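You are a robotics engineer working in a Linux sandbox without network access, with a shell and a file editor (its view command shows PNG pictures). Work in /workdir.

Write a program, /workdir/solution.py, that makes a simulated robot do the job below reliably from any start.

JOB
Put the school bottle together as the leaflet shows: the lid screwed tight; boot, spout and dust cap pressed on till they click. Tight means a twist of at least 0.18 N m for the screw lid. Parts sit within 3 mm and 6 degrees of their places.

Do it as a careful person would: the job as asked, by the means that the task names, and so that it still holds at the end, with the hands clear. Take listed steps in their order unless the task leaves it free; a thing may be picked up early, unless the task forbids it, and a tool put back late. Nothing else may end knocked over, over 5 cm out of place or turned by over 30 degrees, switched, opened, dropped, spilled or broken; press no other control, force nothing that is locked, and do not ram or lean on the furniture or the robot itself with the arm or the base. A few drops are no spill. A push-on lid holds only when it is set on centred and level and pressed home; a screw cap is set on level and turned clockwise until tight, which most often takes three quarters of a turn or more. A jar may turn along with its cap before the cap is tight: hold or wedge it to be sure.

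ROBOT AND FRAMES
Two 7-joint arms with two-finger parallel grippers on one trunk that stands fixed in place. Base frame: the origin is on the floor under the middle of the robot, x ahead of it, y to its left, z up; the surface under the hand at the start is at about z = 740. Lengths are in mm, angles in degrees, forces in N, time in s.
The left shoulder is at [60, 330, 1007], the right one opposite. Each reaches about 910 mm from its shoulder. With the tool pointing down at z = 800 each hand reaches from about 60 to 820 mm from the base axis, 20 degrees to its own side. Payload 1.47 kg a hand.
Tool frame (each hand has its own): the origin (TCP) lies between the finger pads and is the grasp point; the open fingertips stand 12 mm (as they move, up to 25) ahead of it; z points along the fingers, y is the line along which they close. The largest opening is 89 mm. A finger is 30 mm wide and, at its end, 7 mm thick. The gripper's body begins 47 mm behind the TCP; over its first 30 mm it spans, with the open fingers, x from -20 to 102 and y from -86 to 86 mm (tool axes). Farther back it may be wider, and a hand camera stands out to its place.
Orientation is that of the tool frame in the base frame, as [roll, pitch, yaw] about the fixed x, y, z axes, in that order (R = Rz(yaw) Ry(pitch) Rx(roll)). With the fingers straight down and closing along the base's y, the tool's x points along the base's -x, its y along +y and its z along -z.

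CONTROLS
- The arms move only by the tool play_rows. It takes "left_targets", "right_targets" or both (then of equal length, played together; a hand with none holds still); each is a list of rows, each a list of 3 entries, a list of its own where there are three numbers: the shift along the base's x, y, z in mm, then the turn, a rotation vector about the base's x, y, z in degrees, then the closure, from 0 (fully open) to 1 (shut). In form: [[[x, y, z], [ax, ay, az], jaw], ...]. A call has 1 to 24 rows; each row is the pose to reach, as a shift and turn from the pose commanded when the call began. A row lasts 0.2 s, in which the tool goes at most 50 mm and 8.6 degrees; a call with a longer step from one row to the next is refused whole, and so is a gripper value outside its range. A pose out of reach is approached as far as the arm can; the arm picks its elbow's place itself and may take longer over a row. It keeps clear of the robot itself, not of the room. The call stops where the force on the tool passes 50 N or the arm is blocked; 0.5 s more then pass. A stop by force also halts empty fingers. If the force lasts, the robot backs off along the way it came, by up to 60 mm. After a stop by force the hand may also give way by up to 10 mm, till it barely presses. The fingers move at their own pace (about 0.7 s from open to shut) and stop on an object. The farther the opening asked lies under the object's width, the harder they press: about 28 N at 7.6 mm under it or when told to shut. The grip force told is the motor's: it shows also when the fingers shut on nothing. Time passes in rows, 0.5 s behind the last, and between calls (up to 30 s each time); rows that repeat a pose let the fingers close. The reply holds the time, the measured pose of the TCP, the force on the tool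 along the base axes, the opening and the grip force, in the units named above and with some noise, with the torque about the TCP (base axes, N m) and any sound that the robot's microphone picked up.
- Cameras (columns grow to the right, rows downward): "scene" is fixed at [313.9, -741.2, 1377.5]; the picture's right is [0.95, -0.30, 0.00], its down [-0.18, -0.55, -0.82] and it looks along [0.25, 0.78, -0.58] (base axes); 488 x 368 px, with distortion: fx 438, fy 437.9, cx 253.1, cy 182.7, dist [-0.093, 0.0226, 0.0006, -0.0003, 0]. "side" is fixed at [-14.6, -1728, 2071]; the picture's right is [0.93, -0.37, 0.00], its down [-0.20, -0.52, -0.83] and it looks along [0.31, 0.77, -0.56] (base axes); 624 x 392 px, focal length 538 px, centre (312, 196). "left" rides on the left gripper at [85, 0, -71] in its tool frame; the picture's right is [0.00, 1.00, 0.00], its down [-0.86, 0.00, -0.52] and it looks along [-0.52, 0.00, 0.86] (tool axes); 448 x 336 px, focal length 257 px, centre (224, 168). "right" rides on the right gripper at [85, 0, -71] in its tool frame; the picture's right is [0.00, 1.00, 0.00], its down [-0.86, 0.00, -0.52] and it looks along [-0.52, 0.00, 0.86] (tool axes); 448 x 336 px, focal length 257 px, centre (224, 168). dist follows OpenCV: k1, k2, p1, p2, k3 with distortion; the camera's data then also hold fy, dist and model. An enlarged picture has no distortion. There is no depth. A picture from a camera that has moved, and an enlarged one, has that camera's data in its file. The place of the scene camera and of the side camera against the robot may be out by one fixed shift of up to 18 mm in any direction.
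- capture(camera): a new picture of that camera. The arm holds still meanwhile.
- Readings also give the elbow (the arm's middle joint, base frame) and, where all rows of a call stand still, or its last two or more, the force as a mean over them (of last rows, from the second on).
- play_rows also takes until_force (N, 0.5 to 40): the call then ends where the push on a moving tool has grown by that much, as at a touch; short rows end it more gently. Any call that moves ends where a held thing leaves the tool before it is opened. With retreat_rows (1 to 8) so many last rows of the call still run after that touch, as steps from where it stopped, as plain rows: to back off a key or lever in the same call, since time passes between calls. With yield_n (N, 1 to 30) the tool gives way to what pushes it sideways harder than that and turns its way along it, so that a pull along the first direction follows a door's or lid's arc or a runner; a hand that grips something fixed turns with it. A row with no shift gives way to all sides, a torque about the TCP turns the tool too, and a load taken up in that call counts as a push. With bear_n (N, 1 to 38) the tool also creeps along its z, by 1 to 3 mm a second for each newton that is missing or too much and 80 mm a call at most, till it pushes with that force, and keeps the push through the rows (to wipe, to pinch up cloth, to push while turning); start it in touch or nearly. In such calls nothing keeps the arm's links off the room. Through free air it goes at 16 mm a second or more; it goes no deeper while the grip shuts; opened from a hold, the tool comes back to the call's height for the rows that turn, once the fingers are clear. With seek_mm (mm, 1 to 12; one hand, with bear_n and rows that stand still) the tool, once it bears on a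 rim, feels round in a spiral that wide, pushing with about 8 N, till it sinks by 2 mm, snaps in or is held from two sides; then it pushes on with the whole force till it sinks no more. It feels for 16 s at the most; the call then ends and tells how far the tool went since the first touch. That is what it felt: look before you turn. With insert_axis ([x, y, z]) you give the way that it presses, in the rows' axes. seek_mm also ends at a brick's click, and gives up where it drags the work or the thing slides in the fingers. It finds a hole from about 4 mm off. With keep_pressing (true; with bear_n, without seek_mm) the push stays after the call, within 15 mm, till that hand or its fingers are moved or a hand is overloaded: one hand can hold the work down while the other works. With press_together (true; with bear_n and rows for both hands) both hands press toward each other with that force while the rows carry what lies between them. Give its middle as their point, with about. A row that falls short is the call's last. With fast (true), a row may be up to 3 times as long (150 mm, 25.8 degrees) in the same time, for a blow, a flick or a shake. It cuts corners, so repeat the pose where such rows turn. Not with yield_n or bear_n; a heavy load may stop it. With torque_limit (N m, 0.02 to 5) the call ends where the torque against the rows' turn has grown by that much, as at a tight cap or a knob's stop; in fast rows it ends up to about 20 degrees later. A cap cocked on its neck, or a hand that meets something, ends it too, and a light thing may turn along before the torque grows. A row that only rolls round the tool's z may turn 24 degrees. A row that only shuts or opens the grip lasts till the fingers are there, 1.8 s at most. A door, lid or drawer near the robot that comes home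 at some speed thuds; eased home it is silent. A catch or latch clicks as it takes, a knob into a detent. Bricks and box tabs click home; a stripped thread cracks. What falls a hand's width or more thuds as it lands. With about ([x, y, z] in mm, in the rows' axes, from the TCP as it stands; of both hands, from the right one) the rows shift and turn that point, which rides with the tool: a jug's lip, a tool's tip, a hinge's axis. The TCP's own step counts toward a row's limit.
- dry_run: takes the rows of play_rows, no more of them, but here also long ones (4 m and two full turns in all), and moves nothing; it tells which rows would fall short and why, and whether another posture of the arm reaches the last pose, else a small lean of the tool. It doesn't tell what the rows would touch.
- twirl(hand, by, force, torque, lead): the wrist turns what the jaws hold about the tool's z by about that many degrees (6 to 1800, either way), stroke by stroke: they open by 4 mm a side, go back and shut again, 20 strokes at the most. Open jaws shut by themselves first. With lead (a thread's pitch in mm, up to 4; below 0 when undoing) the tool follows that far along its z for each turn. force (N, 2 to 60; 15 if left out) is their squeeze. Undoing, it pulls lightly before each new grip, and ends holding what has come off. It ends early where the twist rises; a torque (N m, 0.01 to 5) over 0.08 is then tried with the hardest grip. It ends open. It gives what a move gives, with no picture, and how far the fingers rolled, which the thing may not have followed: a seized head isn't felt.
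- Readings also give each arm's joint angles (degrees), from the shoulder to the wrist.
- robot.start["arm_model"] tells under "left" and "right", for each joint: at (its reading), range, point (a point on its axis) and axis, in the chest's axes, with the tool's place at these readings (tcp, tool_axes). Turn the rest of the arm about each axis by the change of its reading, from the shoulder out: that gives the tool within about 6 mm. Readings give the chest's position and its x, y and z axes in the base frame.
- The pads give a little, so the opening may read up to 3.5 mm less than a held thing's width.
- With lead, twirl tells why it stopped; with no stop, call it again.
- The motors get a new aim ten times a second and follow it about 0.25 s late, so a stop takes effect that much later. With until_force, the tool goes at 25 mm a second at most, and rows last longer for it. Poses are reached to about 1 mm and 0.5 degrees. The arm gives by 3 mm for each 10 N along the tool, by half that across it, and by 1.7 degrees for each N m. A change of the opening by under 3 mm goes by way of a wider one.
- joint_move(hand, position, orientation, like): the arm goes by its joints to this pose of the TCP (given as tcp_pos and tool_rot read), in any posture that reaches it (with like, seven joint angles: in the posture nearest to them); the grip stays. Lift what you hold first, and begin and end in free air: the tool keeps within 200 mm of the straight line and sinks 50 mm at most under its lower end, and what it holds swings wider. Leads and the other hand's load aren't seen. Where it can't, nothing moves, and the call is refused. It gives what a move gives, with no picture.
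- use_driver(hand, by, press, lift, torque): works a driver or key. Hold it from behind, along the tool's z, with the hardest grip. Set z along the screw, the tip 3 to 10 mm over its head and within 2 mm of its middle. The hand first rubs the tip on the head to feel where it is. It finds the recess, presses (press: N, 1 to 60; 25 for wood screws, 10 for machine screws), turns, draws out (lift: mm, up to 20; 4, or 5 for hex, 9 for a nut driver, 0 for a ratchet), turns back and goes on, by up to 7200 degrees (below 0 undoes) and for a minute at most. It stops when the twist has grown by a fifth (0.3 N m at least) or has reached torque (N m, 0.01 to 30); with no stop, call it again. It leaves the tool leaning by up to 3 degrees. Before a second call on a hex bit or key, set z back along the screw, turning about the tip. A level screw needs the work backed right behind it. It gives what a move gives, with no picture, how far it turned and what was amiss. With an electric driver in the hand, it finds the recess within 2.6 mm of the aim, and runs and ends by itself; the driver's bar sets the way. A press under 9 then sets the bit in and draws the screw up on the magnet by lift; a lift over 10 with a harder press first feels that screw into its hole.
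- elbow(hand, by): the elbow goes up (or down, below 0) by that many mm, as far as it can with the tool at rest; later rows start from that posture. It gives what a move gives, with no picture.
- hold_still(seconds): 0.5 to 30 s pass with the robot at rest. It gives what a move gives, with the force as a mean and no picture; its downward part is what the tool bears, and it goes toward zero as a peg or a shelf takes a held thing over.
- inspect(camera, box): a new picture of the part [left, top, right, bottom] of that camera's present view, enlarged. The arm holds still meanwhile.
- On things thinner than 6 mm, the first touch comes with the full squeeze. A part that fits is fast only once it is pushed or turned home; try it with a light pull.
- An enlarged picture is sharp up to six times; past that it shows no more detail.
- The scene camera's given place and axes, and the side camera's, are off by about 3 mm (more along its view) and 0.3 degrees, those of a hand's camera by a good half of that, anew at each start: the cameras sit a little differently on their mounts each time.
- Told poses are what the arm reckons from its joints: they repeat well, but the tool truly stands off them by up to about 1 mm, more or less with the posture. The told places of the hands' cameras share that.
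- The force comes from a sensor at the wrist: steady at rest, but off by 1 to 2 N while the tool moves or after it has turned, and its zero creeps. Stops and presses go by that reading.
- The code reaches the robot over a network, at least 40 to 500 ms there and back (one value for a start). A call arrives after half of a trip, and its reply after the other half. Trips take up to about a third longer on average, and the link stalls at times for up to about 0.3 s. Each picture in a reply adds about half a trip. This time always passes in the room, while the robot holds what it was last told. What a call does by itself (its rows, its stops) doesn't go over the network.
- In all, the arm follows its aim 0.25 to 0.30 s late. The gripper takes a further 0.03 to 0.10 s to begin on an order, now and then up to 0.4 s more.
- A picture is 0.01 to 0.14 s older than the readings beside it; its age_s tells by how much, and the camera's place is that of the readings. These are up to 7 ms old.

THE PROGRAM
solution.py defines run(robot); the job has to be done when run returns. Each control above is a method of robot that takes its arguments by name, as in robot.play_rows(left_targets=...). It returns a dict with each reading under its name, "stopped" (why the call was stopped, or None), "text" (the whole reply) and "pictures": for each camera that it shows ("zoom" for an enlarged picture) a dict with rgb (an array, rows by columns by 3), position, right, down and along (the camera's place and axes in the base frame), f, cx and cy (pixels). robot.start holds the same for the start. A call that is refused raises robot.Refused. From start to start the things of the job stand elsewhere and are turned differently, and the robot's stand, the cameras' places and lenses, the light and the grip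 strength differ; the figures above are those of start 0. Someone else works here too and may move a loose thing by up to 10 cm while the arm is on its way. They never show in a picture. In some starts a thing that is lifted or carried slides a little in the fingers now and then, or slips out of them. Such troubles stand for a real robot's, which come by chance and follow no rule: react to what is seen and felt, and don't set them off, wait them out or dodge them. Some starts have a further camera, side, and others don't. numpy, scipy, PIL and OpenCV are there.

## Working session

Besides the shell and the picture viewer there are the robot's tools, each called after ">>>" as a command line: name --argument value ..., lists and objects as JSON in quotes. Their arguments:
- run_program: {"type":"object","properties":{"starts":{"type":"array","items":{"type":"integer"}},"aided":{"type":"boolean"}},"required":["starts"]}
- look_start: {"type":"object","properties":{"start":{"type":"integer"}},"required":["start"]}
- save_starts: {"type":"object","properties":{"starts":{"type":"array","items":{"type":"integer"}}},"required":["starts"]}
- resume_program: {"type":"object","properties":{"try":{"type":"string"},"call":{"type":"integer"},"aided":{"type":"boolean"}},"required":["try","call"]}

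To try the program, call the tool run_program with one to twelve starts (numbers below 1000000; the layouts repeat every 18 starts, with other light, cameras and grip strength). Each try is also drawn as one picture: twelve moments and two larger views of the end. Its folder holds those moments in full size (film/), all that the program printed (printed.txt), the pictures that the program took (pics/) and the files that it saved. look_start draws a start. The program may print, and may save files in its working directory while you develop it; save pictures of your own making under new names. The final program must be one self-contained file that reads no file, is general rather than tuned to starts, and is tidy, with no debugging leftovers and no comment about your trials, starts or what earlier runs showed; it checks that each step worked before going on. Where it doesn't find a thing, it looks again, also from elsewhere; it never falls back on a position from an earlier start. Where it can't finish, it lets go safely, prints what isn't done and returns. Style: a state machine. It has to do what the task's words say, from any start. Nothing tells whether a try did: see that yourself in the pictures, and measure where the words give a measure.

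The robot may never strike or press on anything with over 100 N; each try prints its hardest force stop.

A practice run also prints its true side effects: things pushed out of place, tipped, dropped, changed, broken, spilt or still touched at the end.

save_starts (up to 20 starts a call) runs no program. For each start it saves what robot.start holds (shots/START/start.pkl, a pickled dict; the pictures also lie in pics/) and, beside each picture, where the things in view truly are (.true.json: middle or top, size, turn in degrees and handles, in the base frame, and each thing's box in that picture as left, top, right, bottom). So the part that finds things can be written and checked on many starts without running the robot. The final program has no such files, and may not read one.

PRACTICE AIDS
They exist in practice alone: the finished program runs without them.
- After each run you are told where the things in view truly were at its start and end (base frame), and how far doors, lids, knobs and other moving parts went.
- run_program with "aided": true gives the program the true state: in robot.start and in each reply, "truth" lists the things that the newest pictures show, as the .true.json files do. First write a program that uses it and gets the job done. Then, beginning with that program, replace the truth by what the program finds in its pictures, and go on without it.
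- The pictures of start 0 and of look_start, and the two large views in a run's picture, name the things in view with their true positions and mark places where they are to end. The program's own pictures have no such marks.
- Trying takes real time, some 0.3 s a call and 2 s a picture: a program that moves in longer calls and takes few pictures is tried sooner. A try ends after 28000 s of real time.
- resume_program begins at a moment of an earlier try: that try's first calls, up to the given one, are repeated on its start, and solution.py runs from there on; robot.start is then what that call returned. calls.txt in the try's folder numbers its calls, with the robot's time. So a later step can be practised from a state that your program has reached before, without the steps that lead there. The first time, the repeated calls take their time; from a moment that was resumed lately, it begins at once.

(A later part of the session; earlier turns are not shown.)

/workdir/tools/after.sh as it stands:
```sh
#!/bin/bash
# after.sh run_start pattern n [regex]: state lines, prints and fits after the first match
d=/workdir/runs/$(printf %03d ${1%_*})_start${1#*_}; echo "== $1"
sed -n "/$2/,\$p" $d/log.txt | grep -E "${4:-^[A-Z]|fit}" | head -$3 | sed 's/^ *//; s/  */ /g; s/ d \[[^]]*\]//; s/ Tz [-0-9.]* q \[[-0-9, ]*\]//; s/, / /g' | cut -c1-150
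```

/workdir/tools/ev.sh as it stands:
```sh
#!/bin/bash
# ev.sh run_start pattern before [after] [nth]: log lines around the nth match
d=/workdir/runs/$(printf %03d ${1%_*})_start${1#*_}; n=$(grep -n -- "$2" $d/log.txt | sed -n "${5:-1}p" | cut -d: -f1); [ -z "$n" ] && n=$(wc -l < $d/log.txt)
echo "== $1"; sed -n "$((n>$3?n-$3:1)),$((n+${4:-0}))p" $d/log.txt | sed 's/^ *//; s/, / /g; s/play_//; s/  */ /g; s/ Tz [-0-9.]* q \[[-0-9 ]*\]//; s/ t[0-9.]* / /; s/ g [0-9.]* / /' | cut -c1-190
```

```bash
cd /workdir; sed -n '/^STEADY/,/^GRASP dust/p' runs/034_start114/log.txt | grep -E "^[A-Z]| l " | sed 's/ w [0-9.]* g .* q / q /; s/  */ /g; s/, / /g; s/ t[0-9.]* / /; s/!!.*/!!/' | awk '!/play_1 /' | cut -c1-120; grep -c joint0 runs/03[4]_*/log.txt runs/028*/log.txt | grep -v ":0"
```

```text
STEADY lid left #309 t443.7
 #310 l play_9 [300.7 468.9 1079.2] [179.9 0.3 -64.0] q [-148 54 144 129 -28 98 -58]
 #311 l elbow0 [301.0 468.8 1079.5] [179.8 0.2 -64.0] q [-172 44 155 131 -16 90 -73] !!
 #312 l joint0 [301.7 467.6 1079.0] [179.8 0.1 -63.9] q [-28 -39 0 132 0 87 -92]
 #314 l play_19 [477.9 240.1 1020.8] [179.7 64.9 69.6] q [-28 13 14 108 47 101 47]
 #315 l play_4 [478.2 239.9 880.5] [179.6 65.1 69.4] q [-28 26 16 113 44 86 36]
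 #317 l play_21 [445.8 150.5 836.2] [179.6 64.9 69.5] q [-21 26 20 124 52 73 33]
SCREW lid right #318 t469.6
PRINT The lid bears 0.29 N m.
 #338 l play_8 [477.8 240.3 880.7] [179.7 65.1 69.6] q [-27 26 15 113 44 86 36]
CHECK lid left #338 t541.9
 #339 l play_12 [440.7 139.6 974.2] [179.8 -0.2 9.8] q [-9 -10 34 125 6 63 30]
 #341 l play_2 [370.4 139.5 973.9] [180.0 -0.1 0.0] q [-3 -24 31 136 13 65 19]
PLAN spout left #342 t547.0
APPROACH spout left #342 t547.0
 #344 l play_7 [618.1 117.3 961.5] [-180.0 0.2 0.0] q [-3 28 32 83 -15 72 30]
 #345 l play_4 [618.0 117.0 837.9] [-180.0 -0.1 -0.1] q [-2 35 28 94 -19 55 33]
GRASP spout left #346 t553.2
 #348 l play_12 [617.7 116.9 772.5] [179.9 -0.1 -0.1] q [0 41 25 95 -22 48 34]
 #353 l play_5 [616.8 116.8 793.8] [179.9 -0.1 0.0] q [-2 39 27 95 -22 50 34]
CARRY spout left #353 t563.9
 #354 l play_21 [502.0 157.5 945.3] [179.8 -0.2 -144.7] q [-55 13 81 117 -14 61 -112]
 #355 l play_3 [490.2 161.3 968.5] [179.9 -0.2 -160.2] q [-70 14 97 117 -16 65 -126]
SET_ON spout left #356 t570.6
 #357 l play_4 [443.4 143.4 968.3] [179.9 -0.2 -160.1] q [-81 21 114 124 -21 66 -116]
 #358 l elbow0 [443.3 143.2 968.3] [179.9 -0.2 -160.1] q [-117 9 145 125 -6 63 -129] !!
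 #360 l play_5 [441.8 143.3 952.0] [179.8 -0.2 -160.1] q [-116 9 143 127 -6 60 -129]
 #372 l play_5 [441.7 143.5 1006.8] [179.8 0.0 -159.7] q [-120 11 148 120 -6 69 -128]
CHECK spout left #372 t590.1
 #373 l play_2 [443.1 144.6 995.1] [179.8 0.0 -149.9] q [-120 10 148 122 -6 67 -118]
 #375 l play_2 [496.4 189.7 994.4] [179.9 0.0 -139.9] q [-121 3 140 115 -2 67 -120]
PLAN dust cap left #376 t593.1
 #377 l play_9 [299.9 470.0 1080.0] [179.9 -0.3 -69.7] q [-150 53 145 130 -27 97 -66]
 #378 l elbow0 [299.7 471.3 1079.3] [-180.0 0.1 -69.7] q [-174 43 157 131 -15 90 -81] !!
PRINT PLAN: joint_move was refused: it found no way there; nothing moved
RECOVER dust cap left #378 t597.8
 #382 l joint0 [299.3 469.8 1079.9] [-179.7 0.2 -69.9] q [-28 -39 -1 132 0 86 -99]
FIND_STACK dust cap left #382 t605.8
 #383 l play_9 [454.2 162.4 1101.0] [-180.0 0.0 -119.7] q [-6 -10 26 105 4 84 -100]
SURVEY dust cap left #385 t609.2
 #387 l play_21 [506.0 215.5 1099.4] [179.8 0.0 43.4] q [-16 -3 29 99 2 84 56]
 #388 l play_6 [520.7 230.1 1099.3] [179.7 0.1 90.0] q [-17 -1 29 96 0 84 101]
 #391 l play_9 [299.1 469.7 1079.7] [179.9 0.1 130.3] q [-39 -39 5 132 3 87 95]
PLAN dust cap right #394 t627.6
APPROACH dust cap right #394 t627.6
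GRASP dust cap right #398 t636.1
runs/034_start112/log.txt:1
runs/034_start113/log.txt:1
runs/034_start114/log.txt:2
runs/034_start115/log.txt:1
runs/034_start116/log.txt:1
runs/034_start118/log.txt:1
runs/028_start100/log.txt:1
runs/028_start103/log.txt:2
runs/028_start110/log.txt:1
```

```bash
cd /workdir; tools/ev.sh 34_116 "PRINT GRASP" 11 0; tools/after.sh 34_116 "PRINT GRASP" 12 "^GRASP|fit.*carry ring q0.[6-9]|w 5[0-9]\."; tools/after.sh 34_120 "PRINT CARRY" 22 "^[A-Z]|fit.* lid q0.[5-9]"; ls runs/034_start121/pics/*left.png | tr '\n' ' '
```

```text
== 34_116
#152 r 1 [520.3 -270.2 1100.3] [-179.9 0.0 -90.2] w 70.7 F [0.2 -0.1 0.1]
#153 r 17 [480.3 -65.9 937.8] [169.6 4.6 40.1] w 70.7 F [-0.3 -0.3 0.6]
#154 r 3 [480.9 -66.5 838.0] [169.7 4.6 40.0] w 70.7 F [-0.1 0.2 0.8]
fit103 #155 carry ring q0.90 n144 at [486.4 -84. 748.6] tilt 11.3 d [ 0.5 -0.3 0.5 -0. -0.2 0.3] err [0.4 1. 0.6] true tilt 11
GRASP carry ring right #155 t262.2
#156 r 1 [480.9 -68.6 831.8] [169.6 4.6 40.1] w 70.7 F [-0.4 -0.3 1.0]
#157 r 12 [484.7 -79.6 775.0] [169.7 4.6 40.1] w 70.7 F [-0.3 0.2 0.0]
fit104 #158 carry ring q0.88 n145 at [486. -83.8 748.8] tilt 11.2 d [-0.4 0.2 0.2 0.2 -0.2 0.3] err [0. 1.2 0.8] true tilt 11
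#159 r 1 [483.9 -79.2 770.2] [169.4 4.1 40.1] w 70.7 F [0.7 0.5 0.4]
#160 r 1 [485.2 -80.2 769.6] [169.4 4.1 40.0] w 70.7 F [-0.1 0.0 0.6]
#161 r 1 [490.8 -80.5 779.3] [168.9 3.6 39.7] w 0.0 F [2.9 -4.0 15.6]
PRINT GRASP: the fingers stopped at 0 mm which is not the carry ring's width
== 34_116
fit129 #184 carry ring q0.84 n296 at [491.2 -77.4 749.6] tilt 13.5 err [-0.5 1.4 0.6] true tilt 13
fit130 #184 carry ring q0.84 n295 at [491.2 -77.4 749.6] tilt 13.6 err [-0.5 1.4 0.6] true tilt 13
fit131 #184 carry ring q0.84 n295 at [491.2 -77.4 749.6] tilt 13.7 err [-0.5 1.4 0.6] true tilt 13
fit132 #184 carry ring q0.84 n295 at [491.2 -77.4 749.6] tilt 13.6 err [-0.5 1.4 0.6] true tilt 13
fit133 #184 carry ring q0.84 n296 at [491.2 -77.4 749.6] tilt 13.5 err [-0.5 1.4 0.6] true tilt 13
fit134 #184 carry ring q0.83 n300 at [491.2 -77.4 749.6] tilt 13.7 err [-0.5 1.4 0.6] true tilt 13
fit135 #184 carry ring q0.84 n295 at [491.2 -77.5 749.6] tilt 13.6 err [-0.5 1.4 0.6] true tilt 13
fit136 #193 carry ring q0.88 n145 at [492. -78.1 749.6] tilt 13.4 err [0.3 0.7 0.6] true tilt 13
GRASP carry ring right #193 t329.1
fit137 #196 carry ring q0.90 n145 at [491.2 -77.7 749.5] tilt 13.4 err [-0.4 1.1 0.5] true tilt 13
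#199 t338.7 r play_1 [489.1 -74.2 770.9] [166.5 2.2 40.7] w 54.0 g 21.0 F [-0.4 -0.2 -0.1]
#200 t340.6 r play_5 [488.9 -74.4 795.9] [166.5 2.2 40.7] w 54.0 g 20.7 F [0.0 -0.2 -0.3]
== 34_120
PRINT CARRY: stopped in row 9 (right hand): the held thing left the tool
RECOVER lid right #269 t473.2
CHECK lid right #272 t478.6
FIND_STACK lid right #276 t482.7
SURVEY lid right #280 t486.4
fit100 #286 lid q0.94 n170 at [415.8 140.2 760.5] tilt 0.0 err [-0.2 -0.8 -0.5] true tilt 0
PLAN lid right #292 t512.8
APPROACH lid right #292 t512.8
PRINT APPROACH: the lid is not seen where it was
RECOVER lid right #296 t521.4
FIND_STACK lid right #299 t526.9
SURVEY lid right #303 t530.5
fit117 #308 lid q0.98 n171 at [393. 64.3 760.5] tilt 0.0 err [ 0. -0.7 -0.5] true tilt 0
fit118 #308 lid q0.52 n200 at [398.9 79.3 765.7] tilt 86.6 err [ 5.9 14.3 4.7] true tilt 0
fit121 #308 lid q0.60 n171 at [395.5 68.1 762.3] tilt 139.7 err [2.5 3.1 1.3] true tilt 0
PLAN lid right #314 t554.0
APPROACH lid right #314 t554.0
fit132 #319 lid q0.93 n195 at [393.2 64.7 760.6] tilt 0.0 err [ 0.2 -0.3 -0.4] true tilt 0
GRASP lid right #319 t566.7
fit133 #322 lid q0.82 n199 at [393.3 64.6 760.7] tilt 0.0 err [ 0.3 -0.4 -0.3] true tilt 0
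CARRY lid right #325 t578.9
SET_ON lid right #328 t587.0
runs/034_start121/pics/000_left.png runs/034_start121/pics/008_left.png runs/034_start121/pics/062_left.png runs/034_start121/pics/215_left.png runs/034_start121/pics/218_left.png runs/034_start121/pics/220_left.png runs/034_start121/pics/223_left.png 
```

```bash
cd /workdir; wc -l src/*.py; cat src/00_head.py src/10_parts.py src/20_vision.py
```

```text
  106 src/00_head.py
  127 src/10_parts.py
  343 src/20_vision.py
  114 src/30_hand.py
  221 src/40_arm.py
  137 src/50_scene.py
  175 src/60_plan.py
  579 src/70_job.py
 1802 total
"""Puts the school bottle together: boot, carry ring, straw, sealing ring, lid, spout, dust cap.

Lengths are in mm, angles in degrees, forces in N and torques in N m, all in the base frame
unless a name says otherwise. Every part is a solid of revolution with a colour of its own;
its pose is the middle of its lower end and the direction of its axis.
"""
import itertools
import re
from contextlib import suppress
from dataclasses import dataclass, replace
from enum import Enum, auto
from functools import cached_property

import cv2
import numpy as np
from scipy import ndimage
from scipy.spatial import KDTree
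from scipy.spatial.transform import Rotation

TABLE_Z = 740.0
UP = np.array([0.0, 0.0, 1.0])
TOOL_DOWN = np.diag([1.0, -1.0, -1.0])


# ---------------------------------------------------------------- geometry

def unit(v):
    v = np.asarray(v, float)
    return v / np.maximum(np.linalg.norm(v, axis=-1, keepdims=True), 1e-9)


def length(v):
    return np.linalg.norm(v, axis=-1)


def dot(a, b):
    return np.sum(a * b, axis=-1)


def rejected(v, direction):
    """The part of v that is at right angles to a unit direction."""
    return v - dot(v, direction)[..., None] * direction


def turned(rotvec):
    return Rotation.from_rotvec(np.array(rotvec, float), degrees=True).as_matrix()


def rotvec_of(matrix):
    return Rotation.from_matrix(matrix).as_rotvec(degrees=True)


def angle_between(a, b):
    return np.degrees(np.arccos(np.clip(dot(unit(a), unit(b)), -1, 1)))


def swing(a, b):
    """The shortest rotation vector that takes direction a to direction b."""
    return unit(np.cross(a, b)) * angle_between(a, b)[..., None]


def bearing(angle):
    """The level unit vector(s) at that angle from the base's x."""
    angle = np.radians(angle)
    return np.stack([np.cos(angle), np.sin(angle), np.zeros_like(angle)], axis=-1)


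def heading(v):
    return np.degrees(np.arctan2(v[..., 1], v[..., 0]))


def wrap(angle):
    return (angle + 180) % 360 - 180


def at_height(point, z):
    return np.array([point[0], point[1], z], float)


def across(axis):
    """Two unit vectors at right angles to the axis and to each other."""
    first = unit(np.cross(axis, np.eye(3)[np.argmin(np.abs(axis))]))
    return first, np.cross(axis, first)


@dataclass(frozen=True)
class Pose:
    foot: np.ndarray
    axis: np.ndarray
    loop: np.ndarray = None  # the carry ring's loop points this way

    def point(self, height):
        return self.foot + np.multiply.outer(height, self.axis)

    def moved(self, rotation, shift):
        loop = None if self.loop is None else rotation @ self.loop
        return Pose(rotation @ self.foot + shift, rotation @ self.axis, loop)

    def shifted(self, shift):
        return replace(self, foot=self.foot + shift)

    @property
    def tilt(self):
        return angle_between(self.axis, UP)


# ---------------------------------------------------------------- the parts

@dataclass(frozen=True)
class Colour:
    """A ray in the plane of log(red / green), log(blue / green), from the table's own tint."""
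    hue: float
    spread: float
    strength: float
    or_dark: bool = False


NAVY = Colour(100, 26, 0.40)
PURPLE = Colour(50, 22, 0.40)
RED = Colour(-15, 20, 0.72)
ORANGE = Colour(-51, 15, 0.85)
YELLOW = Colour(-77, 15, 0.70)
GREEN = Colour(-111, 20, 0.65)
SKY = Colour(162, 28, 0.36)
WHITE = Colour(-45, 60, 0.13)
HOLLOW = replace(YELLOW, or_dark=True)


@dataclass(frozen=True)
class Shape:
    """Convex pieces on one axis, each a list of (radius, height) circles."""
    name: str
    colour: Colour
    pieces: tuple
    bare: tuple = ()  # pieces of another colour
    bore: float = 0.0  # radius of a hole that one sees through
    rests: tuple = ((0, 0),)  # how it may be found: the tilt of its axis, and how far above the table

    @cached_property
    def profile(self):
        return np.vstack(self.pieces + self.bare)

    @property
    def radius(self):
        return self.profile[:, 0].max()

    @property
    def height(self):
        return self.profile[:, 1].max()

    @property
    def middle(self):
        return (self.profile[:, 1].min() + self.height) / 2

    @property
    def span(self):
        """Radius of a ball round its middle that holds it."""
        return length(self.profile - [0, self.middle]).max()

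    def lowest(self, pose):
        return np.min(pose.point(self.profile[:, 1])[:, 2] - self.profile[:, 0] * length(pose.axis[:2]))

    def resting(self, spot, axis, raised=0.0):
        """Its pose with the middle over a spot, on the table or that far above it."""
        pose = Pose(spot - self.middle * axis, axis)
        return pose.shifted(UP * (TABLE_Z + raised - self.lowest(pose)))


def drum(radius, low, high):
    return (radius, low), (radius, high)


WAVE_HEIGHTS = np.arange(28, 52)  # of the print on the bottle
ON_PEG = 17.4  # the drying stand holds the two rings this far above the table


def tilts(*angles):
    return tuple((angle, 0) for angle in angles)


BOOT = Shape("boot", NAVY, (((31.5, 0), (32.1, 0.8), (32.1, 25.7)),), rests=tilts(0, 90))
BOTTLE = Shape("bottle", YELLOW, (((26.4, 0), (28, 2), (28, 120.6), (26.8, 121.6)),),
               bare=(drum(20, 121.6, 145.5),), rests=tilts(0, 90))
RING = Shape("carry ring", RED, (drum(26.95, 0, 8.1),), bore=21.5, rests=((0, ON_PEG), (0, 0)))
STRAW = Shape("straw", SKY, (drum(4, 0, 122), ((14.4, 122), (16.8, 125), (16.8, 129)), drum(20.15, 129, 132.1),
                             ((5.9, 132.1), (5.9, 148.7), (4.6, 150.1))), rests=tilts(83))
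SEAL = Shape("sealing ring", ORANGE, (drum(19, 0, 4.5),), bore=7.0, rests=((0, ON_PEG), (0, 0)))
LID = Shape("lid", GREEN, (drum(25.95, 0, 25), drum(20.5, 25, 31), ((10, 31), (10, 40), (9, 41))),
            rests=tilts(0, 90, 141, 180))
SPOUT = Shape("spout", WHITE, (drum(14.2, 0, 13), ((14.1, 13), (5.5, 18)), ((5.5, 18), (5, 30), (4, 31.1))),
              rests=tilts(0, 90, 118))
CAP = Shape("dust cap", PURPLE, (((25, 0), (24.9, 42.5), (24, 44.4), (20.2, 47.6)),), rests=tilts(0, 90, 180))

MOUTH = Shape("bottle's mouth", HOLLOW, (((17.4, 145.3),),))
FLANGE = Shape("straw's flange", SKY, STRAW.pieces[2:])
BODY = replace(BOTTLE, name="bottle's body", pieces=(((28, 20.7),) + BOTTLE.pieces[0][2:],))
SEEN_FROM_ABOVE = {BOTTLE: MOUTH, STRAW: FLANGE}  # what shows of these parts once they are in the stack
SEEN_FROM_ASIDE = {BOTTLE: BODY, STRAW: FLANGE}


@dataclass(frozen=True)
class Step:
    """One picture of the leaflet."""
    part: Shape
    width: float  # of the part where it is gripped
    grip_low: float  # the fingers reach down to this height on the part
    pitches: tuple  # angles between fingers and axis, the best first; above 0 the camera is on the foot's side
    seat: float  # height of its foot above the table once it is set on
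    onto: Shape = None  # the part of the stack that it is lined up with
    push: float = 1.5  # the most that it is pressed with
    clicks: bool = False

    @property
    def opening(self):
        return self.width + 17


FIRM_PUSH = 30.0
ANY_PITCH = (0,) + tuple(sign * angle for angle in (4, 8, 13, 18, 30, 45, 60, 75, 90, 120) for sign in (-1, 1))
STEPS = (
    Step(BOOT, 64, 5, ANY_PITCH, 0),
    Step(BOTTLE, 56, 98, ANY_PITCH, 5, BOOT, push=12, clicks=True),
    Step(RING, 54, -0.2, (0,), 126.8, BOTTLE),
    Step(STRAW, 11.8, 134.2, (83, 90, 72, 60), 21.5, BOTTLE),
    Step(SEAL, 38, -3, (0,), 153.8, STRAW),
    Step(LID, 52, 6, ANY_PITCH, 143, SEAL, push=4.5),
    Step(SPOUT, 28.4, 2.5, ANY_PITCH, 168.7, LID, push=FIRM_PUSH, clicks=True),
    Step(CAP, 50, 16, ANY_PITCH, 162.7, LID, push=FIRM_PUSH, clicks=True),
)
STEP_OF = {step.part: step for step in STEPS}
LID_TIGHT_SEAT = 137.5
THREAD_PITCH = 4.0
TIGHTENING_TORQUE, PROOF_TORQUE = 0.40, 0.26
# ---------------------------------------------------------------- pictures

GOOD_FIT, SURE_FIT = 0.55, 0.8  # shares of a part's outline that are found in their place


class View:
    """One picture with its camera. mount corrects the told camera: a shift and a turn in its own axes."""

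    def __init__(self, picture, tint=None, mount=np.zeros(6)):
        self.rgb = np.asarray(picture["rgb"], np.float32)
        self.size = np.array(self.rgb.shape[1::-1])
        self.focal = picture["f"]
        self.centre = np.array([picture["cx"], picture["cy"]]) - 0.5
        self.told_position = np.asarray(picture["position"], float)
        self.told_axes = np.column_stack([picture[k] for k in ("right", "down", "along")])
        self.hidden = np.zeros(self.rgb.shape[:2], np.uint8)
        self.maps = {}
        self.remount(mount)
        self.tint = self.table_tint() if tint is None else tint

    def remount(self, mount):
        self.position = self.told_position + self.told_axes @ mount[:3]
        self.axes = self.told_axes @ turned(mount[3:])

    def project(self, points):
        local = (points - self.position) @ self.axes
        return self.centre + self.focal * local[..., :2] / np.maximum(local[..., 2:], 5.0)

    def rays(self, pixels):
        return (np.asarray(pixels, float) - self.centre) / self.focal @ self.axes[:, :2].T + self.axes[:, 2]

    def on_level(self, pixels, z):
        """Where the pixels' rays meet the level z."""
        rays = self.rays(pixels)
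        return self.position + rays * (z - self.position[2]) / np.minimum(rays[..., 2:], -1e-3)

    def scale(self, point):
        """Pixels to the mm at a point."""
        return self.focal / max((point - self.position) @ self.axes[:, 2], 5.0)

    def shows(self, pixels, margin=2):
        inside = np.all((pixels >= margin) & (pixels <= self.size - 1 - margin), axis=-1)
        return inside & (sample(self.hidden, pixels, order=0) == 0)

    def hull_mask(self, clouds):
        """The pixels that the convex hulls of some clouds of points cover."""
        mask = np.zeros(self.rgb.shape[:2], np.uint8)
        for cloud in clouds:
            pixels = np.clip(self.project(cloud.reshape(-1, 3)), -2000, 2000)
            cv2.fillConvexPoly(mask, cv2.convexHull(np.round(pixels * 8).astype(np.int32)), 1, shift=3)
        return mask

    @cached_property
    def logs(self):
        """log(red / green), log(blue / green) and log(green) of each pixel."""
        logs = np.log(cv2.GaussianBlur(self.rgb, (0, 0), 0.9) + 8)
        return np.dstack([logs[..., 0] - logs[..., 1], logs[..., 2] - logs[..., 1], logs[..., 1]])

    def table_tint(self):
        """The usual colour of the table ahead of the robot, in this camera."""
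        grid = np.mgrid[430:720:6, -200:150:6, TABLE_Z:TABLE_Z + 1].reshape(3, -1).T
        pixels = self.project(grid)
        columns, rows = np.round(pixels[self.shows(pixels)]).astype(int).T
        return np.median(self.logs[rows, columns] if len(rows) > 50 else self.logs.reshape(-1, 3), axis=0)

    def likeness(self, colour):
        """How much each pixel has that colour: 0 for not at all, 1 for fully."""
        if colour not in self.maps:
            red, blue, light = np.moveaxis(self.logs - self.tint.astype(np.float32), -1, 0)
            strength = np.hypot(red, blue)
            off_hue = np.abs(wrap(np.degrees(np.arctan2(blue, red)) - colour.hue))
            like = np.clip(strength / colour.strength, 0, 1) * np.clip(3.5 - 3 * off_hue / colour.spread, 0, 1)
            if colour is WHITE:
                like = self.whiteness(red, blue, light)
            if colour.or_dark:
                like = 0.7 * like - 1.5 * np.minimum(light, -0.1)
            self.maps[colour] = like.astype(np.float32)
        return self.maps[colour]

    def patches(self, shape):
        """The pixels that have the part's colour."""
        gap = 13 if shape.colour is YELLOW else 1  # the bottle's print cuts its colour in two
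        coloured = (self.likeness(shape.colour) > 0.5).astype(np.uint8) & (1 - self.hidden)
        return cv2.morphologyEx(coloured, cv2.MORPH_CLOSE, np.ones((gap, gap), np.uint8))

    def whiteness(self, red, blue, light):
        """White differs little from the pale table, so it is judged against what lies around it."""
        plain = (np.hypot(red - 0.06, blue + 0.06) < 0.26) & (light > -0.8)
        cell = int(np.clip(9 * self.scale(self.on_level(self.size / 2, TABLE_Z)), 3, 40))

        def above_surroundings(channel):
            filled = np.where(plain, channel, np.median(channel[plain]) if plain.any() else 0.0)
            coarse = ndimage.percentile_filter(filled[cell // 2::cell, cell // 2::cell], 40, 11, mode="reflect")
            return channel - cv2.resize(coarse, channel.shape[::-1])

        warmer, brighter = above_surroundings((red - blue) / 2), above_surroundings(light)
        return plain * np.clip(warmer / 0.11 + np.maximum(brighter, 0) / 0.5, 0.4, 1)


def sample(image, pixels, order=1):
    return ndimage.map_coordinates(image, [pixels[..., 1], pixels[..., 0]], order=order, mode="nearest")


def circles(piece, pose, count=72):
    """Points on a piece's circles: circle by point by xyz."""
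    first, second = across(pose.axis)
    around = np.linspace(0, 2 * np.pi, count, endpoint=False)
    spokes = np.outer(np.cos(around), first) + np.outer(np.sin(around), second)
    return np.array([pose.point(z) + r * spokes for r, z in piece])


def silhouette(view, shape, pose):
    mask = view.hull_mask(circles(piece, pose) for piece in shape.pieces)
    if shape.bore:
        low, high = (view.hull_mask([rim]) for rim in circles(drum(shape.bore, 0, shape.height), pose))
        mask &= 1 - (low & high)
    return mask & (1 - view.hull_mask(circles(piece, pose) for piece in shape.bare))


def outline(view, shape, pose):
    """Points of the part that lie on its visible outline, with the outline's outward normals in the picture."""
    points, tangents = [], []
    to_camera = view.position - pose.foot
    rise = to_camera @ pose.axis
    aside = to_camera - rise * pose.axis
    for piece in shape.pieces:
        for circle in piece:
            rim = circles([circle], pose, int(np.clip(5 * circle[0], 24, 120)))[0]
            points.append(rim)
            tangents.append(np.cross(pose.axis, rim - pose.foot))
        for (r0, z0), (r1, z1) in zip(piece, piece[1:]):
            facing = (r0 + (r1 - r0) * (rise - z0) / (z1 - z0)) / max(length(aside), 1e-6)
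            if abs(facing) < 1:
                share = np.linspace(0, 1, int(np.clip((z1 - z0) / 1.3, 1, 40)) + 2)[1:-1, None]
                for side in (-1, 1):
                    spoke = facing * unit(aside) + side * np.sqrt(1 - facing ** 2) * np.cross(pose.axis, unit(aside))
                    low, high = pose.point(z0) + r0 * spoke, pose.point(z1) + r1 * spoke
                    points.append(low + share * (high - low))
                    tangents.append(np.tile(high - low, (len(share), 1)))
    points, tangents = np.vstack(points), unit(np.vstack(tangents))
    pixels = view.project(points)
    normals = unit(view.project(points + 0.1 * tangents) - pixels)[:, ::-1] * [1, -1]
    mask = silhouette(view, shape, pose).astype(np.float32)
    fall = sample(mask, pixels - 1.5 * normals) - sample(mask, pixels + 1.5 * normals)
    keep = (np.abs(fall) > 0.6) & view.shows(pixels, 4)
    return points[keep], (normals * np.sign(fall)[:, None])[keep]


def find_edges(view, colour, pixels, normals, reach):
    """How far along each normal the colour ends, and whether it does so clearly."""
    def fall_of(values):
        return ndimage.correlate1d(values, np.r_[np.ones(6), 0, 0, 0, -np.ones(6)] / 6, axis=1, mode="nearest")

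    steps = np.arange(-reach - 4, reach + 4.1, 0.5)
    tracks = pixels[:, None] + steps[:, None] * normals[:, None]
    like = sample(view.likeness(colour), tracks)
    rgb = np.stack([sample(view.rgb[..., k], tracks) for k in range(3)], axis=-1)
    fall = fall_of(like)
    if colour is WHITE:  # against something pale, any sharp change has to do
        fall = 0.5 * np.maximum(fall, 0) + 0.6 * np.tanh(length(fall_of(np.log(rgb + 8))) / 0.25)
        fall *= np.roll(like, 5, axis=1) > 0.3
    best = np.argmax(fall * (np.abs(steps) <= reach) * (1 - 0.3 * (steps / reach) ** 2), axis=1)
    rows = np.arange(len(pixels))
    clear = (fall[rows, best] > 0.25) & view.shows(tracks[rows, best])
    slope = length(ndimage.gaussian_filter1d(rgb, 1.6, axis=1, order=1))
    peak = np.clip(np.argmax(slope * (np.abs(steps - steps[best, None]) <= 1.5), axis=1), 1, len(steps) - 2)
    before, top, after = (slope[rows, peak + k] for k in (-1, 0, 1))
    between = np.clip(0.5 * (after - before) / np.maximum(2 * top - before - after, 1e-6), -1, 1)
    return steps[peak] + 0.5 * between, clear


@dataclass
class Fit:
    pose: Pose
    values: np.ndarray
    quality: float  # the share of the visible outline that was found in its place
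    count: int  # outline points in view


def fit_outline(views, shape, pose_of, spreads, prepare=None):
    """Finds the values for which pose_of(values) puts the part's outline on its edges in all views.

    spreads tells how far each value is expected to stray from zero. prepare(values), if given,
    is called before the views are used, so that values may also belong to the cameras.
    """
    fit = close_in(views, shape, pose_of, np.array(spreads, float), prepare, (9, 6, 4, 3, 3))
    if fit.quality < SURE_FIT:
        wide = close_in(views, shape, pose_of, np.array(spreads, float), prepare, (30, 20, 12, 7, 4, 3, 3))
        fit = best_fit([fit, wide])
    if shape is RING:
        fit.pose = replace(fit.pose, loop=loop_direction(views[-1], fit.pose))
    if shape is BOTTLE and fit.pose.tilt > 45:
        fit.pose = right_way_round(views[-1], fit.pose)
    return fit


def best_fit(fits):
    """Where outlines hardly differ, the part more likely stands upright."""
    return max(fits, key=lambda fit: fit.quality + 0.12 * (fit.pose.tilt < 10))


def close_in(views, shape, pose_of, spreads, prepare, reaches):
    """Matches outline and edges anew for each reach, in pixels, and takes a robust least-squares step."""
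    values = np.zeros(len(spreads))

    def posed(trial):
        if prepare:
            prepare(trial)
        return pose_of(trial)

    quality, count = 0.0, 0
    for reach in reaches:
        pose, matches, count = posed(values), [], 0
        for view in views:
            points, normals = outline(view, shape, pose)
            count += len(points)
            if len(points):
                pixels = view.project(points)
                offsets, clear = find_edges(view, shape.colour, pixels, normals, reach)
                edges = pixels + offsets[:, None] * normals
                matches.append((view, points[clear] - pose.foot, normals[clear], edges[clear]))
        if sum(len(match[1]) for match in matches) < 12:
            return Fit(pose, values, 0.0, count)

        def misses(trial):
            new = posed(trial)
            rotation = turned(swing(pose.axis, new.axis))
            return np.concatenate([np.sum((view.project(new.foot + arms @ rotation.T) - edges) * normals, axis=1)
                                   for view, arms, normals, edges in matches])

        miss = misses(values)
        slopes = np.column_stack([(misses(values + step) - miss) / 0.01 for step in 0.01 * np.eye(len(values))])
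        change = np.zeros(len(values))
        for width in (1.0, 0.5, 0.3, 0.2, 0.2):
            weights = 0.1 / (1 + ((miss + slopes @ change) / (width * reach + 0.3)) ** 2) ** 2
            normal = slopes.T @ (slopes * weights[:, None]) + np.diag(spreads ** -2.0)
            change = -np.linalg.solve(normal, slopes.T @ (weights * miss) + values / spreads ** 2)
        values = values + change
        slack = max(1.6, 0.45 * views[0].scale(pose.point(shape.middle)))
        quality = np.sum(np.abs(misses(values)) < slack) / count
    return Fit(posed(values), values, quality, count)


def loosened(pose, pivot, frame=np.eye(3)):
    """pose_of for three shifts along a frame's axes and three turns about them, around a height on the part."""
    middle = pose.point(pivot)

    def pose_of(values):
        rotation = turned(frame @ values[3:6])
        return pose.moved(rotation, middle - rotation @ middle + frame @ values[:3])

    return pose_of


def refit(views, shape, pose, doubt=8.0):
    """Fits a part that rests on something level: free to shift, and to turn unless it stands on an end."""
    on_end = length(pose.axis[:2]) < 0.01
    spreads = (doubt, doubt, 0.3, 0.05, 0.05, 0.05) if on_end else (doubt, doubt, 2, 4, 4, 10)
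    return fit_outline(views, shape, loosened(pose, shape.middle), spreads)


def fit_askew(views, shape, point, most_tilt):
    """Fits a part that has caught on something near a point and may lean any way."""
    count = int(60 + shape.span ** 2 / 12)
    rises = np.linspace(1, -1, count)
    axes = bearing(137.5 * np.arange(count)) * np.sqrt(1 - rises[:, None] ** 2) + np.outer(rises, UP)
    patches = [view.patches(shape).astype(np.float32) for view in views]
    starts = []
    for axis in axes[angle_between(axes, UP) <= most_tilt]:
        pose = Pose(point - shape.middle * axis, axis)
        pixels = [view.project(point) + slide_onto(patch, silhouette(view, shape, pose), 80)[0]
                  for view, patch in zip(views, patches)]
        pose = pose.shifted(triangulate(views, pixels) - point)
        cover = sum(np.sum((patch - 0.5) * silhouette(view, shape, pose)) for view, patch in zip(views, patches))
        starts.append((cover, pose))
    poses = [Pose(point - shape.middle * UP, UP)] + [pose for _, pose in sorted(starts, key=lambda pair: -pair[0])[:6]]
    return best_fit(fit_outline(views, shape, loosened(pose, shape.middle), (6, 6, 6, 15, 15, 15)) for pose in poses)


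def triangulate(views, pixels):
    """The point that comes nearest to the rays of one pixel in each view."""
    rays = [unit(view.rays(pixel)) for view, pixel in zip(views, pixels)]
    sideways = [np.eye(3) - np.outer(ray, ray) for ray in rays]
    return np.linalg.pinv(sum(sideways)) @ sum(matrix @ view.position for matrix, view in zip(sideways, views))


def loop_direction(view, pose):
    """Which way the carry ring's loop points; the old direction stays where none shows."""
    around = circles([(radius, RING.middle) for radius in range(33, 56)], pose, 180)
    pixels = view.project(around)
    weights = (sample(view.likeness(RED), pixels) > 0.5) & view.shows(pixels)
    if weights.sum() < 60 and pose.loop is not None:
        return pose.loop
    strongest = np.argmax(ndimage.gaussian_filter1d(weights.sum(axis=0).astype(float), 12, mode="wrap"))
    return unit(around[0, strongest] - pose.point(RING.middle))


def right_way_round(view, pose):
    """The outline of the bottle's body is the same from either end, but its blue wave lies nearer the foot."""
    facing = BOTTLE.radius * unit(rejected(view.position - pose.foot, pose.axis))
    ways = pose, Pose(pose.point(BOTTLE.pieces[0][-1][1]), -pose.axis)
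    return max(ways, key=lambda way: sample(view.likeness(SKY), view.project(way.point(WAVE_HEIGHTS) + facing)).sum())


def guesses(view, shape, rests, allowed):
    """Rough poses that would explain the patches of the part's colour: a list for each patch, the best first."""
    count, labels, stats, centres = cv2.connectedComponentsWithStats(view.patches(shape))
    found = []
    for label in range(1, count):
        spot = view.on_level(centres[label], TABLE_Z + rests[0][1] + min(shape.middle, 40))
        size = stats[label, 2:4].max() / view.scale(spot)
        if stats[label, 4] < 20 or not 0.7 * shape.span < size < 4 * shape.span or not allowed(spot):
            continue
        patch, scored = (labels == label).astype(np.float32), []
        for tilt, raised in rests:
            for yaws in np.split(np.arange(0, 360, 10), 2) if tilt % 180 else [np.zeros(1)]:
                scored.append(max((overlap(view, shape, patch, centres[label], axis, raised)
                                   for axis in turned(tilt * bearing(yaws)) @ UP), key=lambda pair: pair[0]))
        best = max(score for score, _ in scored)
        if best > 0.35:
            found.append((best, [pose for score, pose in scored if score > best - 0.2]))
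    return [poses for _, poses in sorted(found, key=lambda pair: -pair[0])]


def overlap(view, shape, patch, centre, axis, raised):
    """Slides the part, resting with that axis, onto a patch; gives the share of overlap and the pose."""
    level = shape.resting(np.zeros(3), axis, raised).point(shape.middle)[2]
    whole = replace(shape, pieces=shape.pieces + shape.bare, bare=())
    mask = silhouette(view, whole, shape.resting(view.on_level(centre, level), axis, raised))
    shift, common = slide_onto(patch, mask, 25)
    pose = shape.resting(view.on_level(centre + shift, level), axis, raised)
    return common / (mask.sum() + patch.sum() - common), pose


def slide_onto(patch, mask, reach):
    """The shift, in pixels, at which the mask covers most of the patch, and how many pixels that is."""
    left, top, width, height = np.maximum(cv2.boundingRect(mask), [0, 0, 1, 1])
    window = np.pad(patch, reach)[top:top + height + 2 * reach, left:left + width + 2 * reach]
    common = cv2.matchTemplate(window, mask[top:top + height, left:left + width].astype(np.float32), cv2.TM_CCORR)
    rows, columns = np.nonzero(common >= 0.99 * common.max() - 0.1)
    return np.array([np.median(columns), np.median(rows)]) - reach, common.max()
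```

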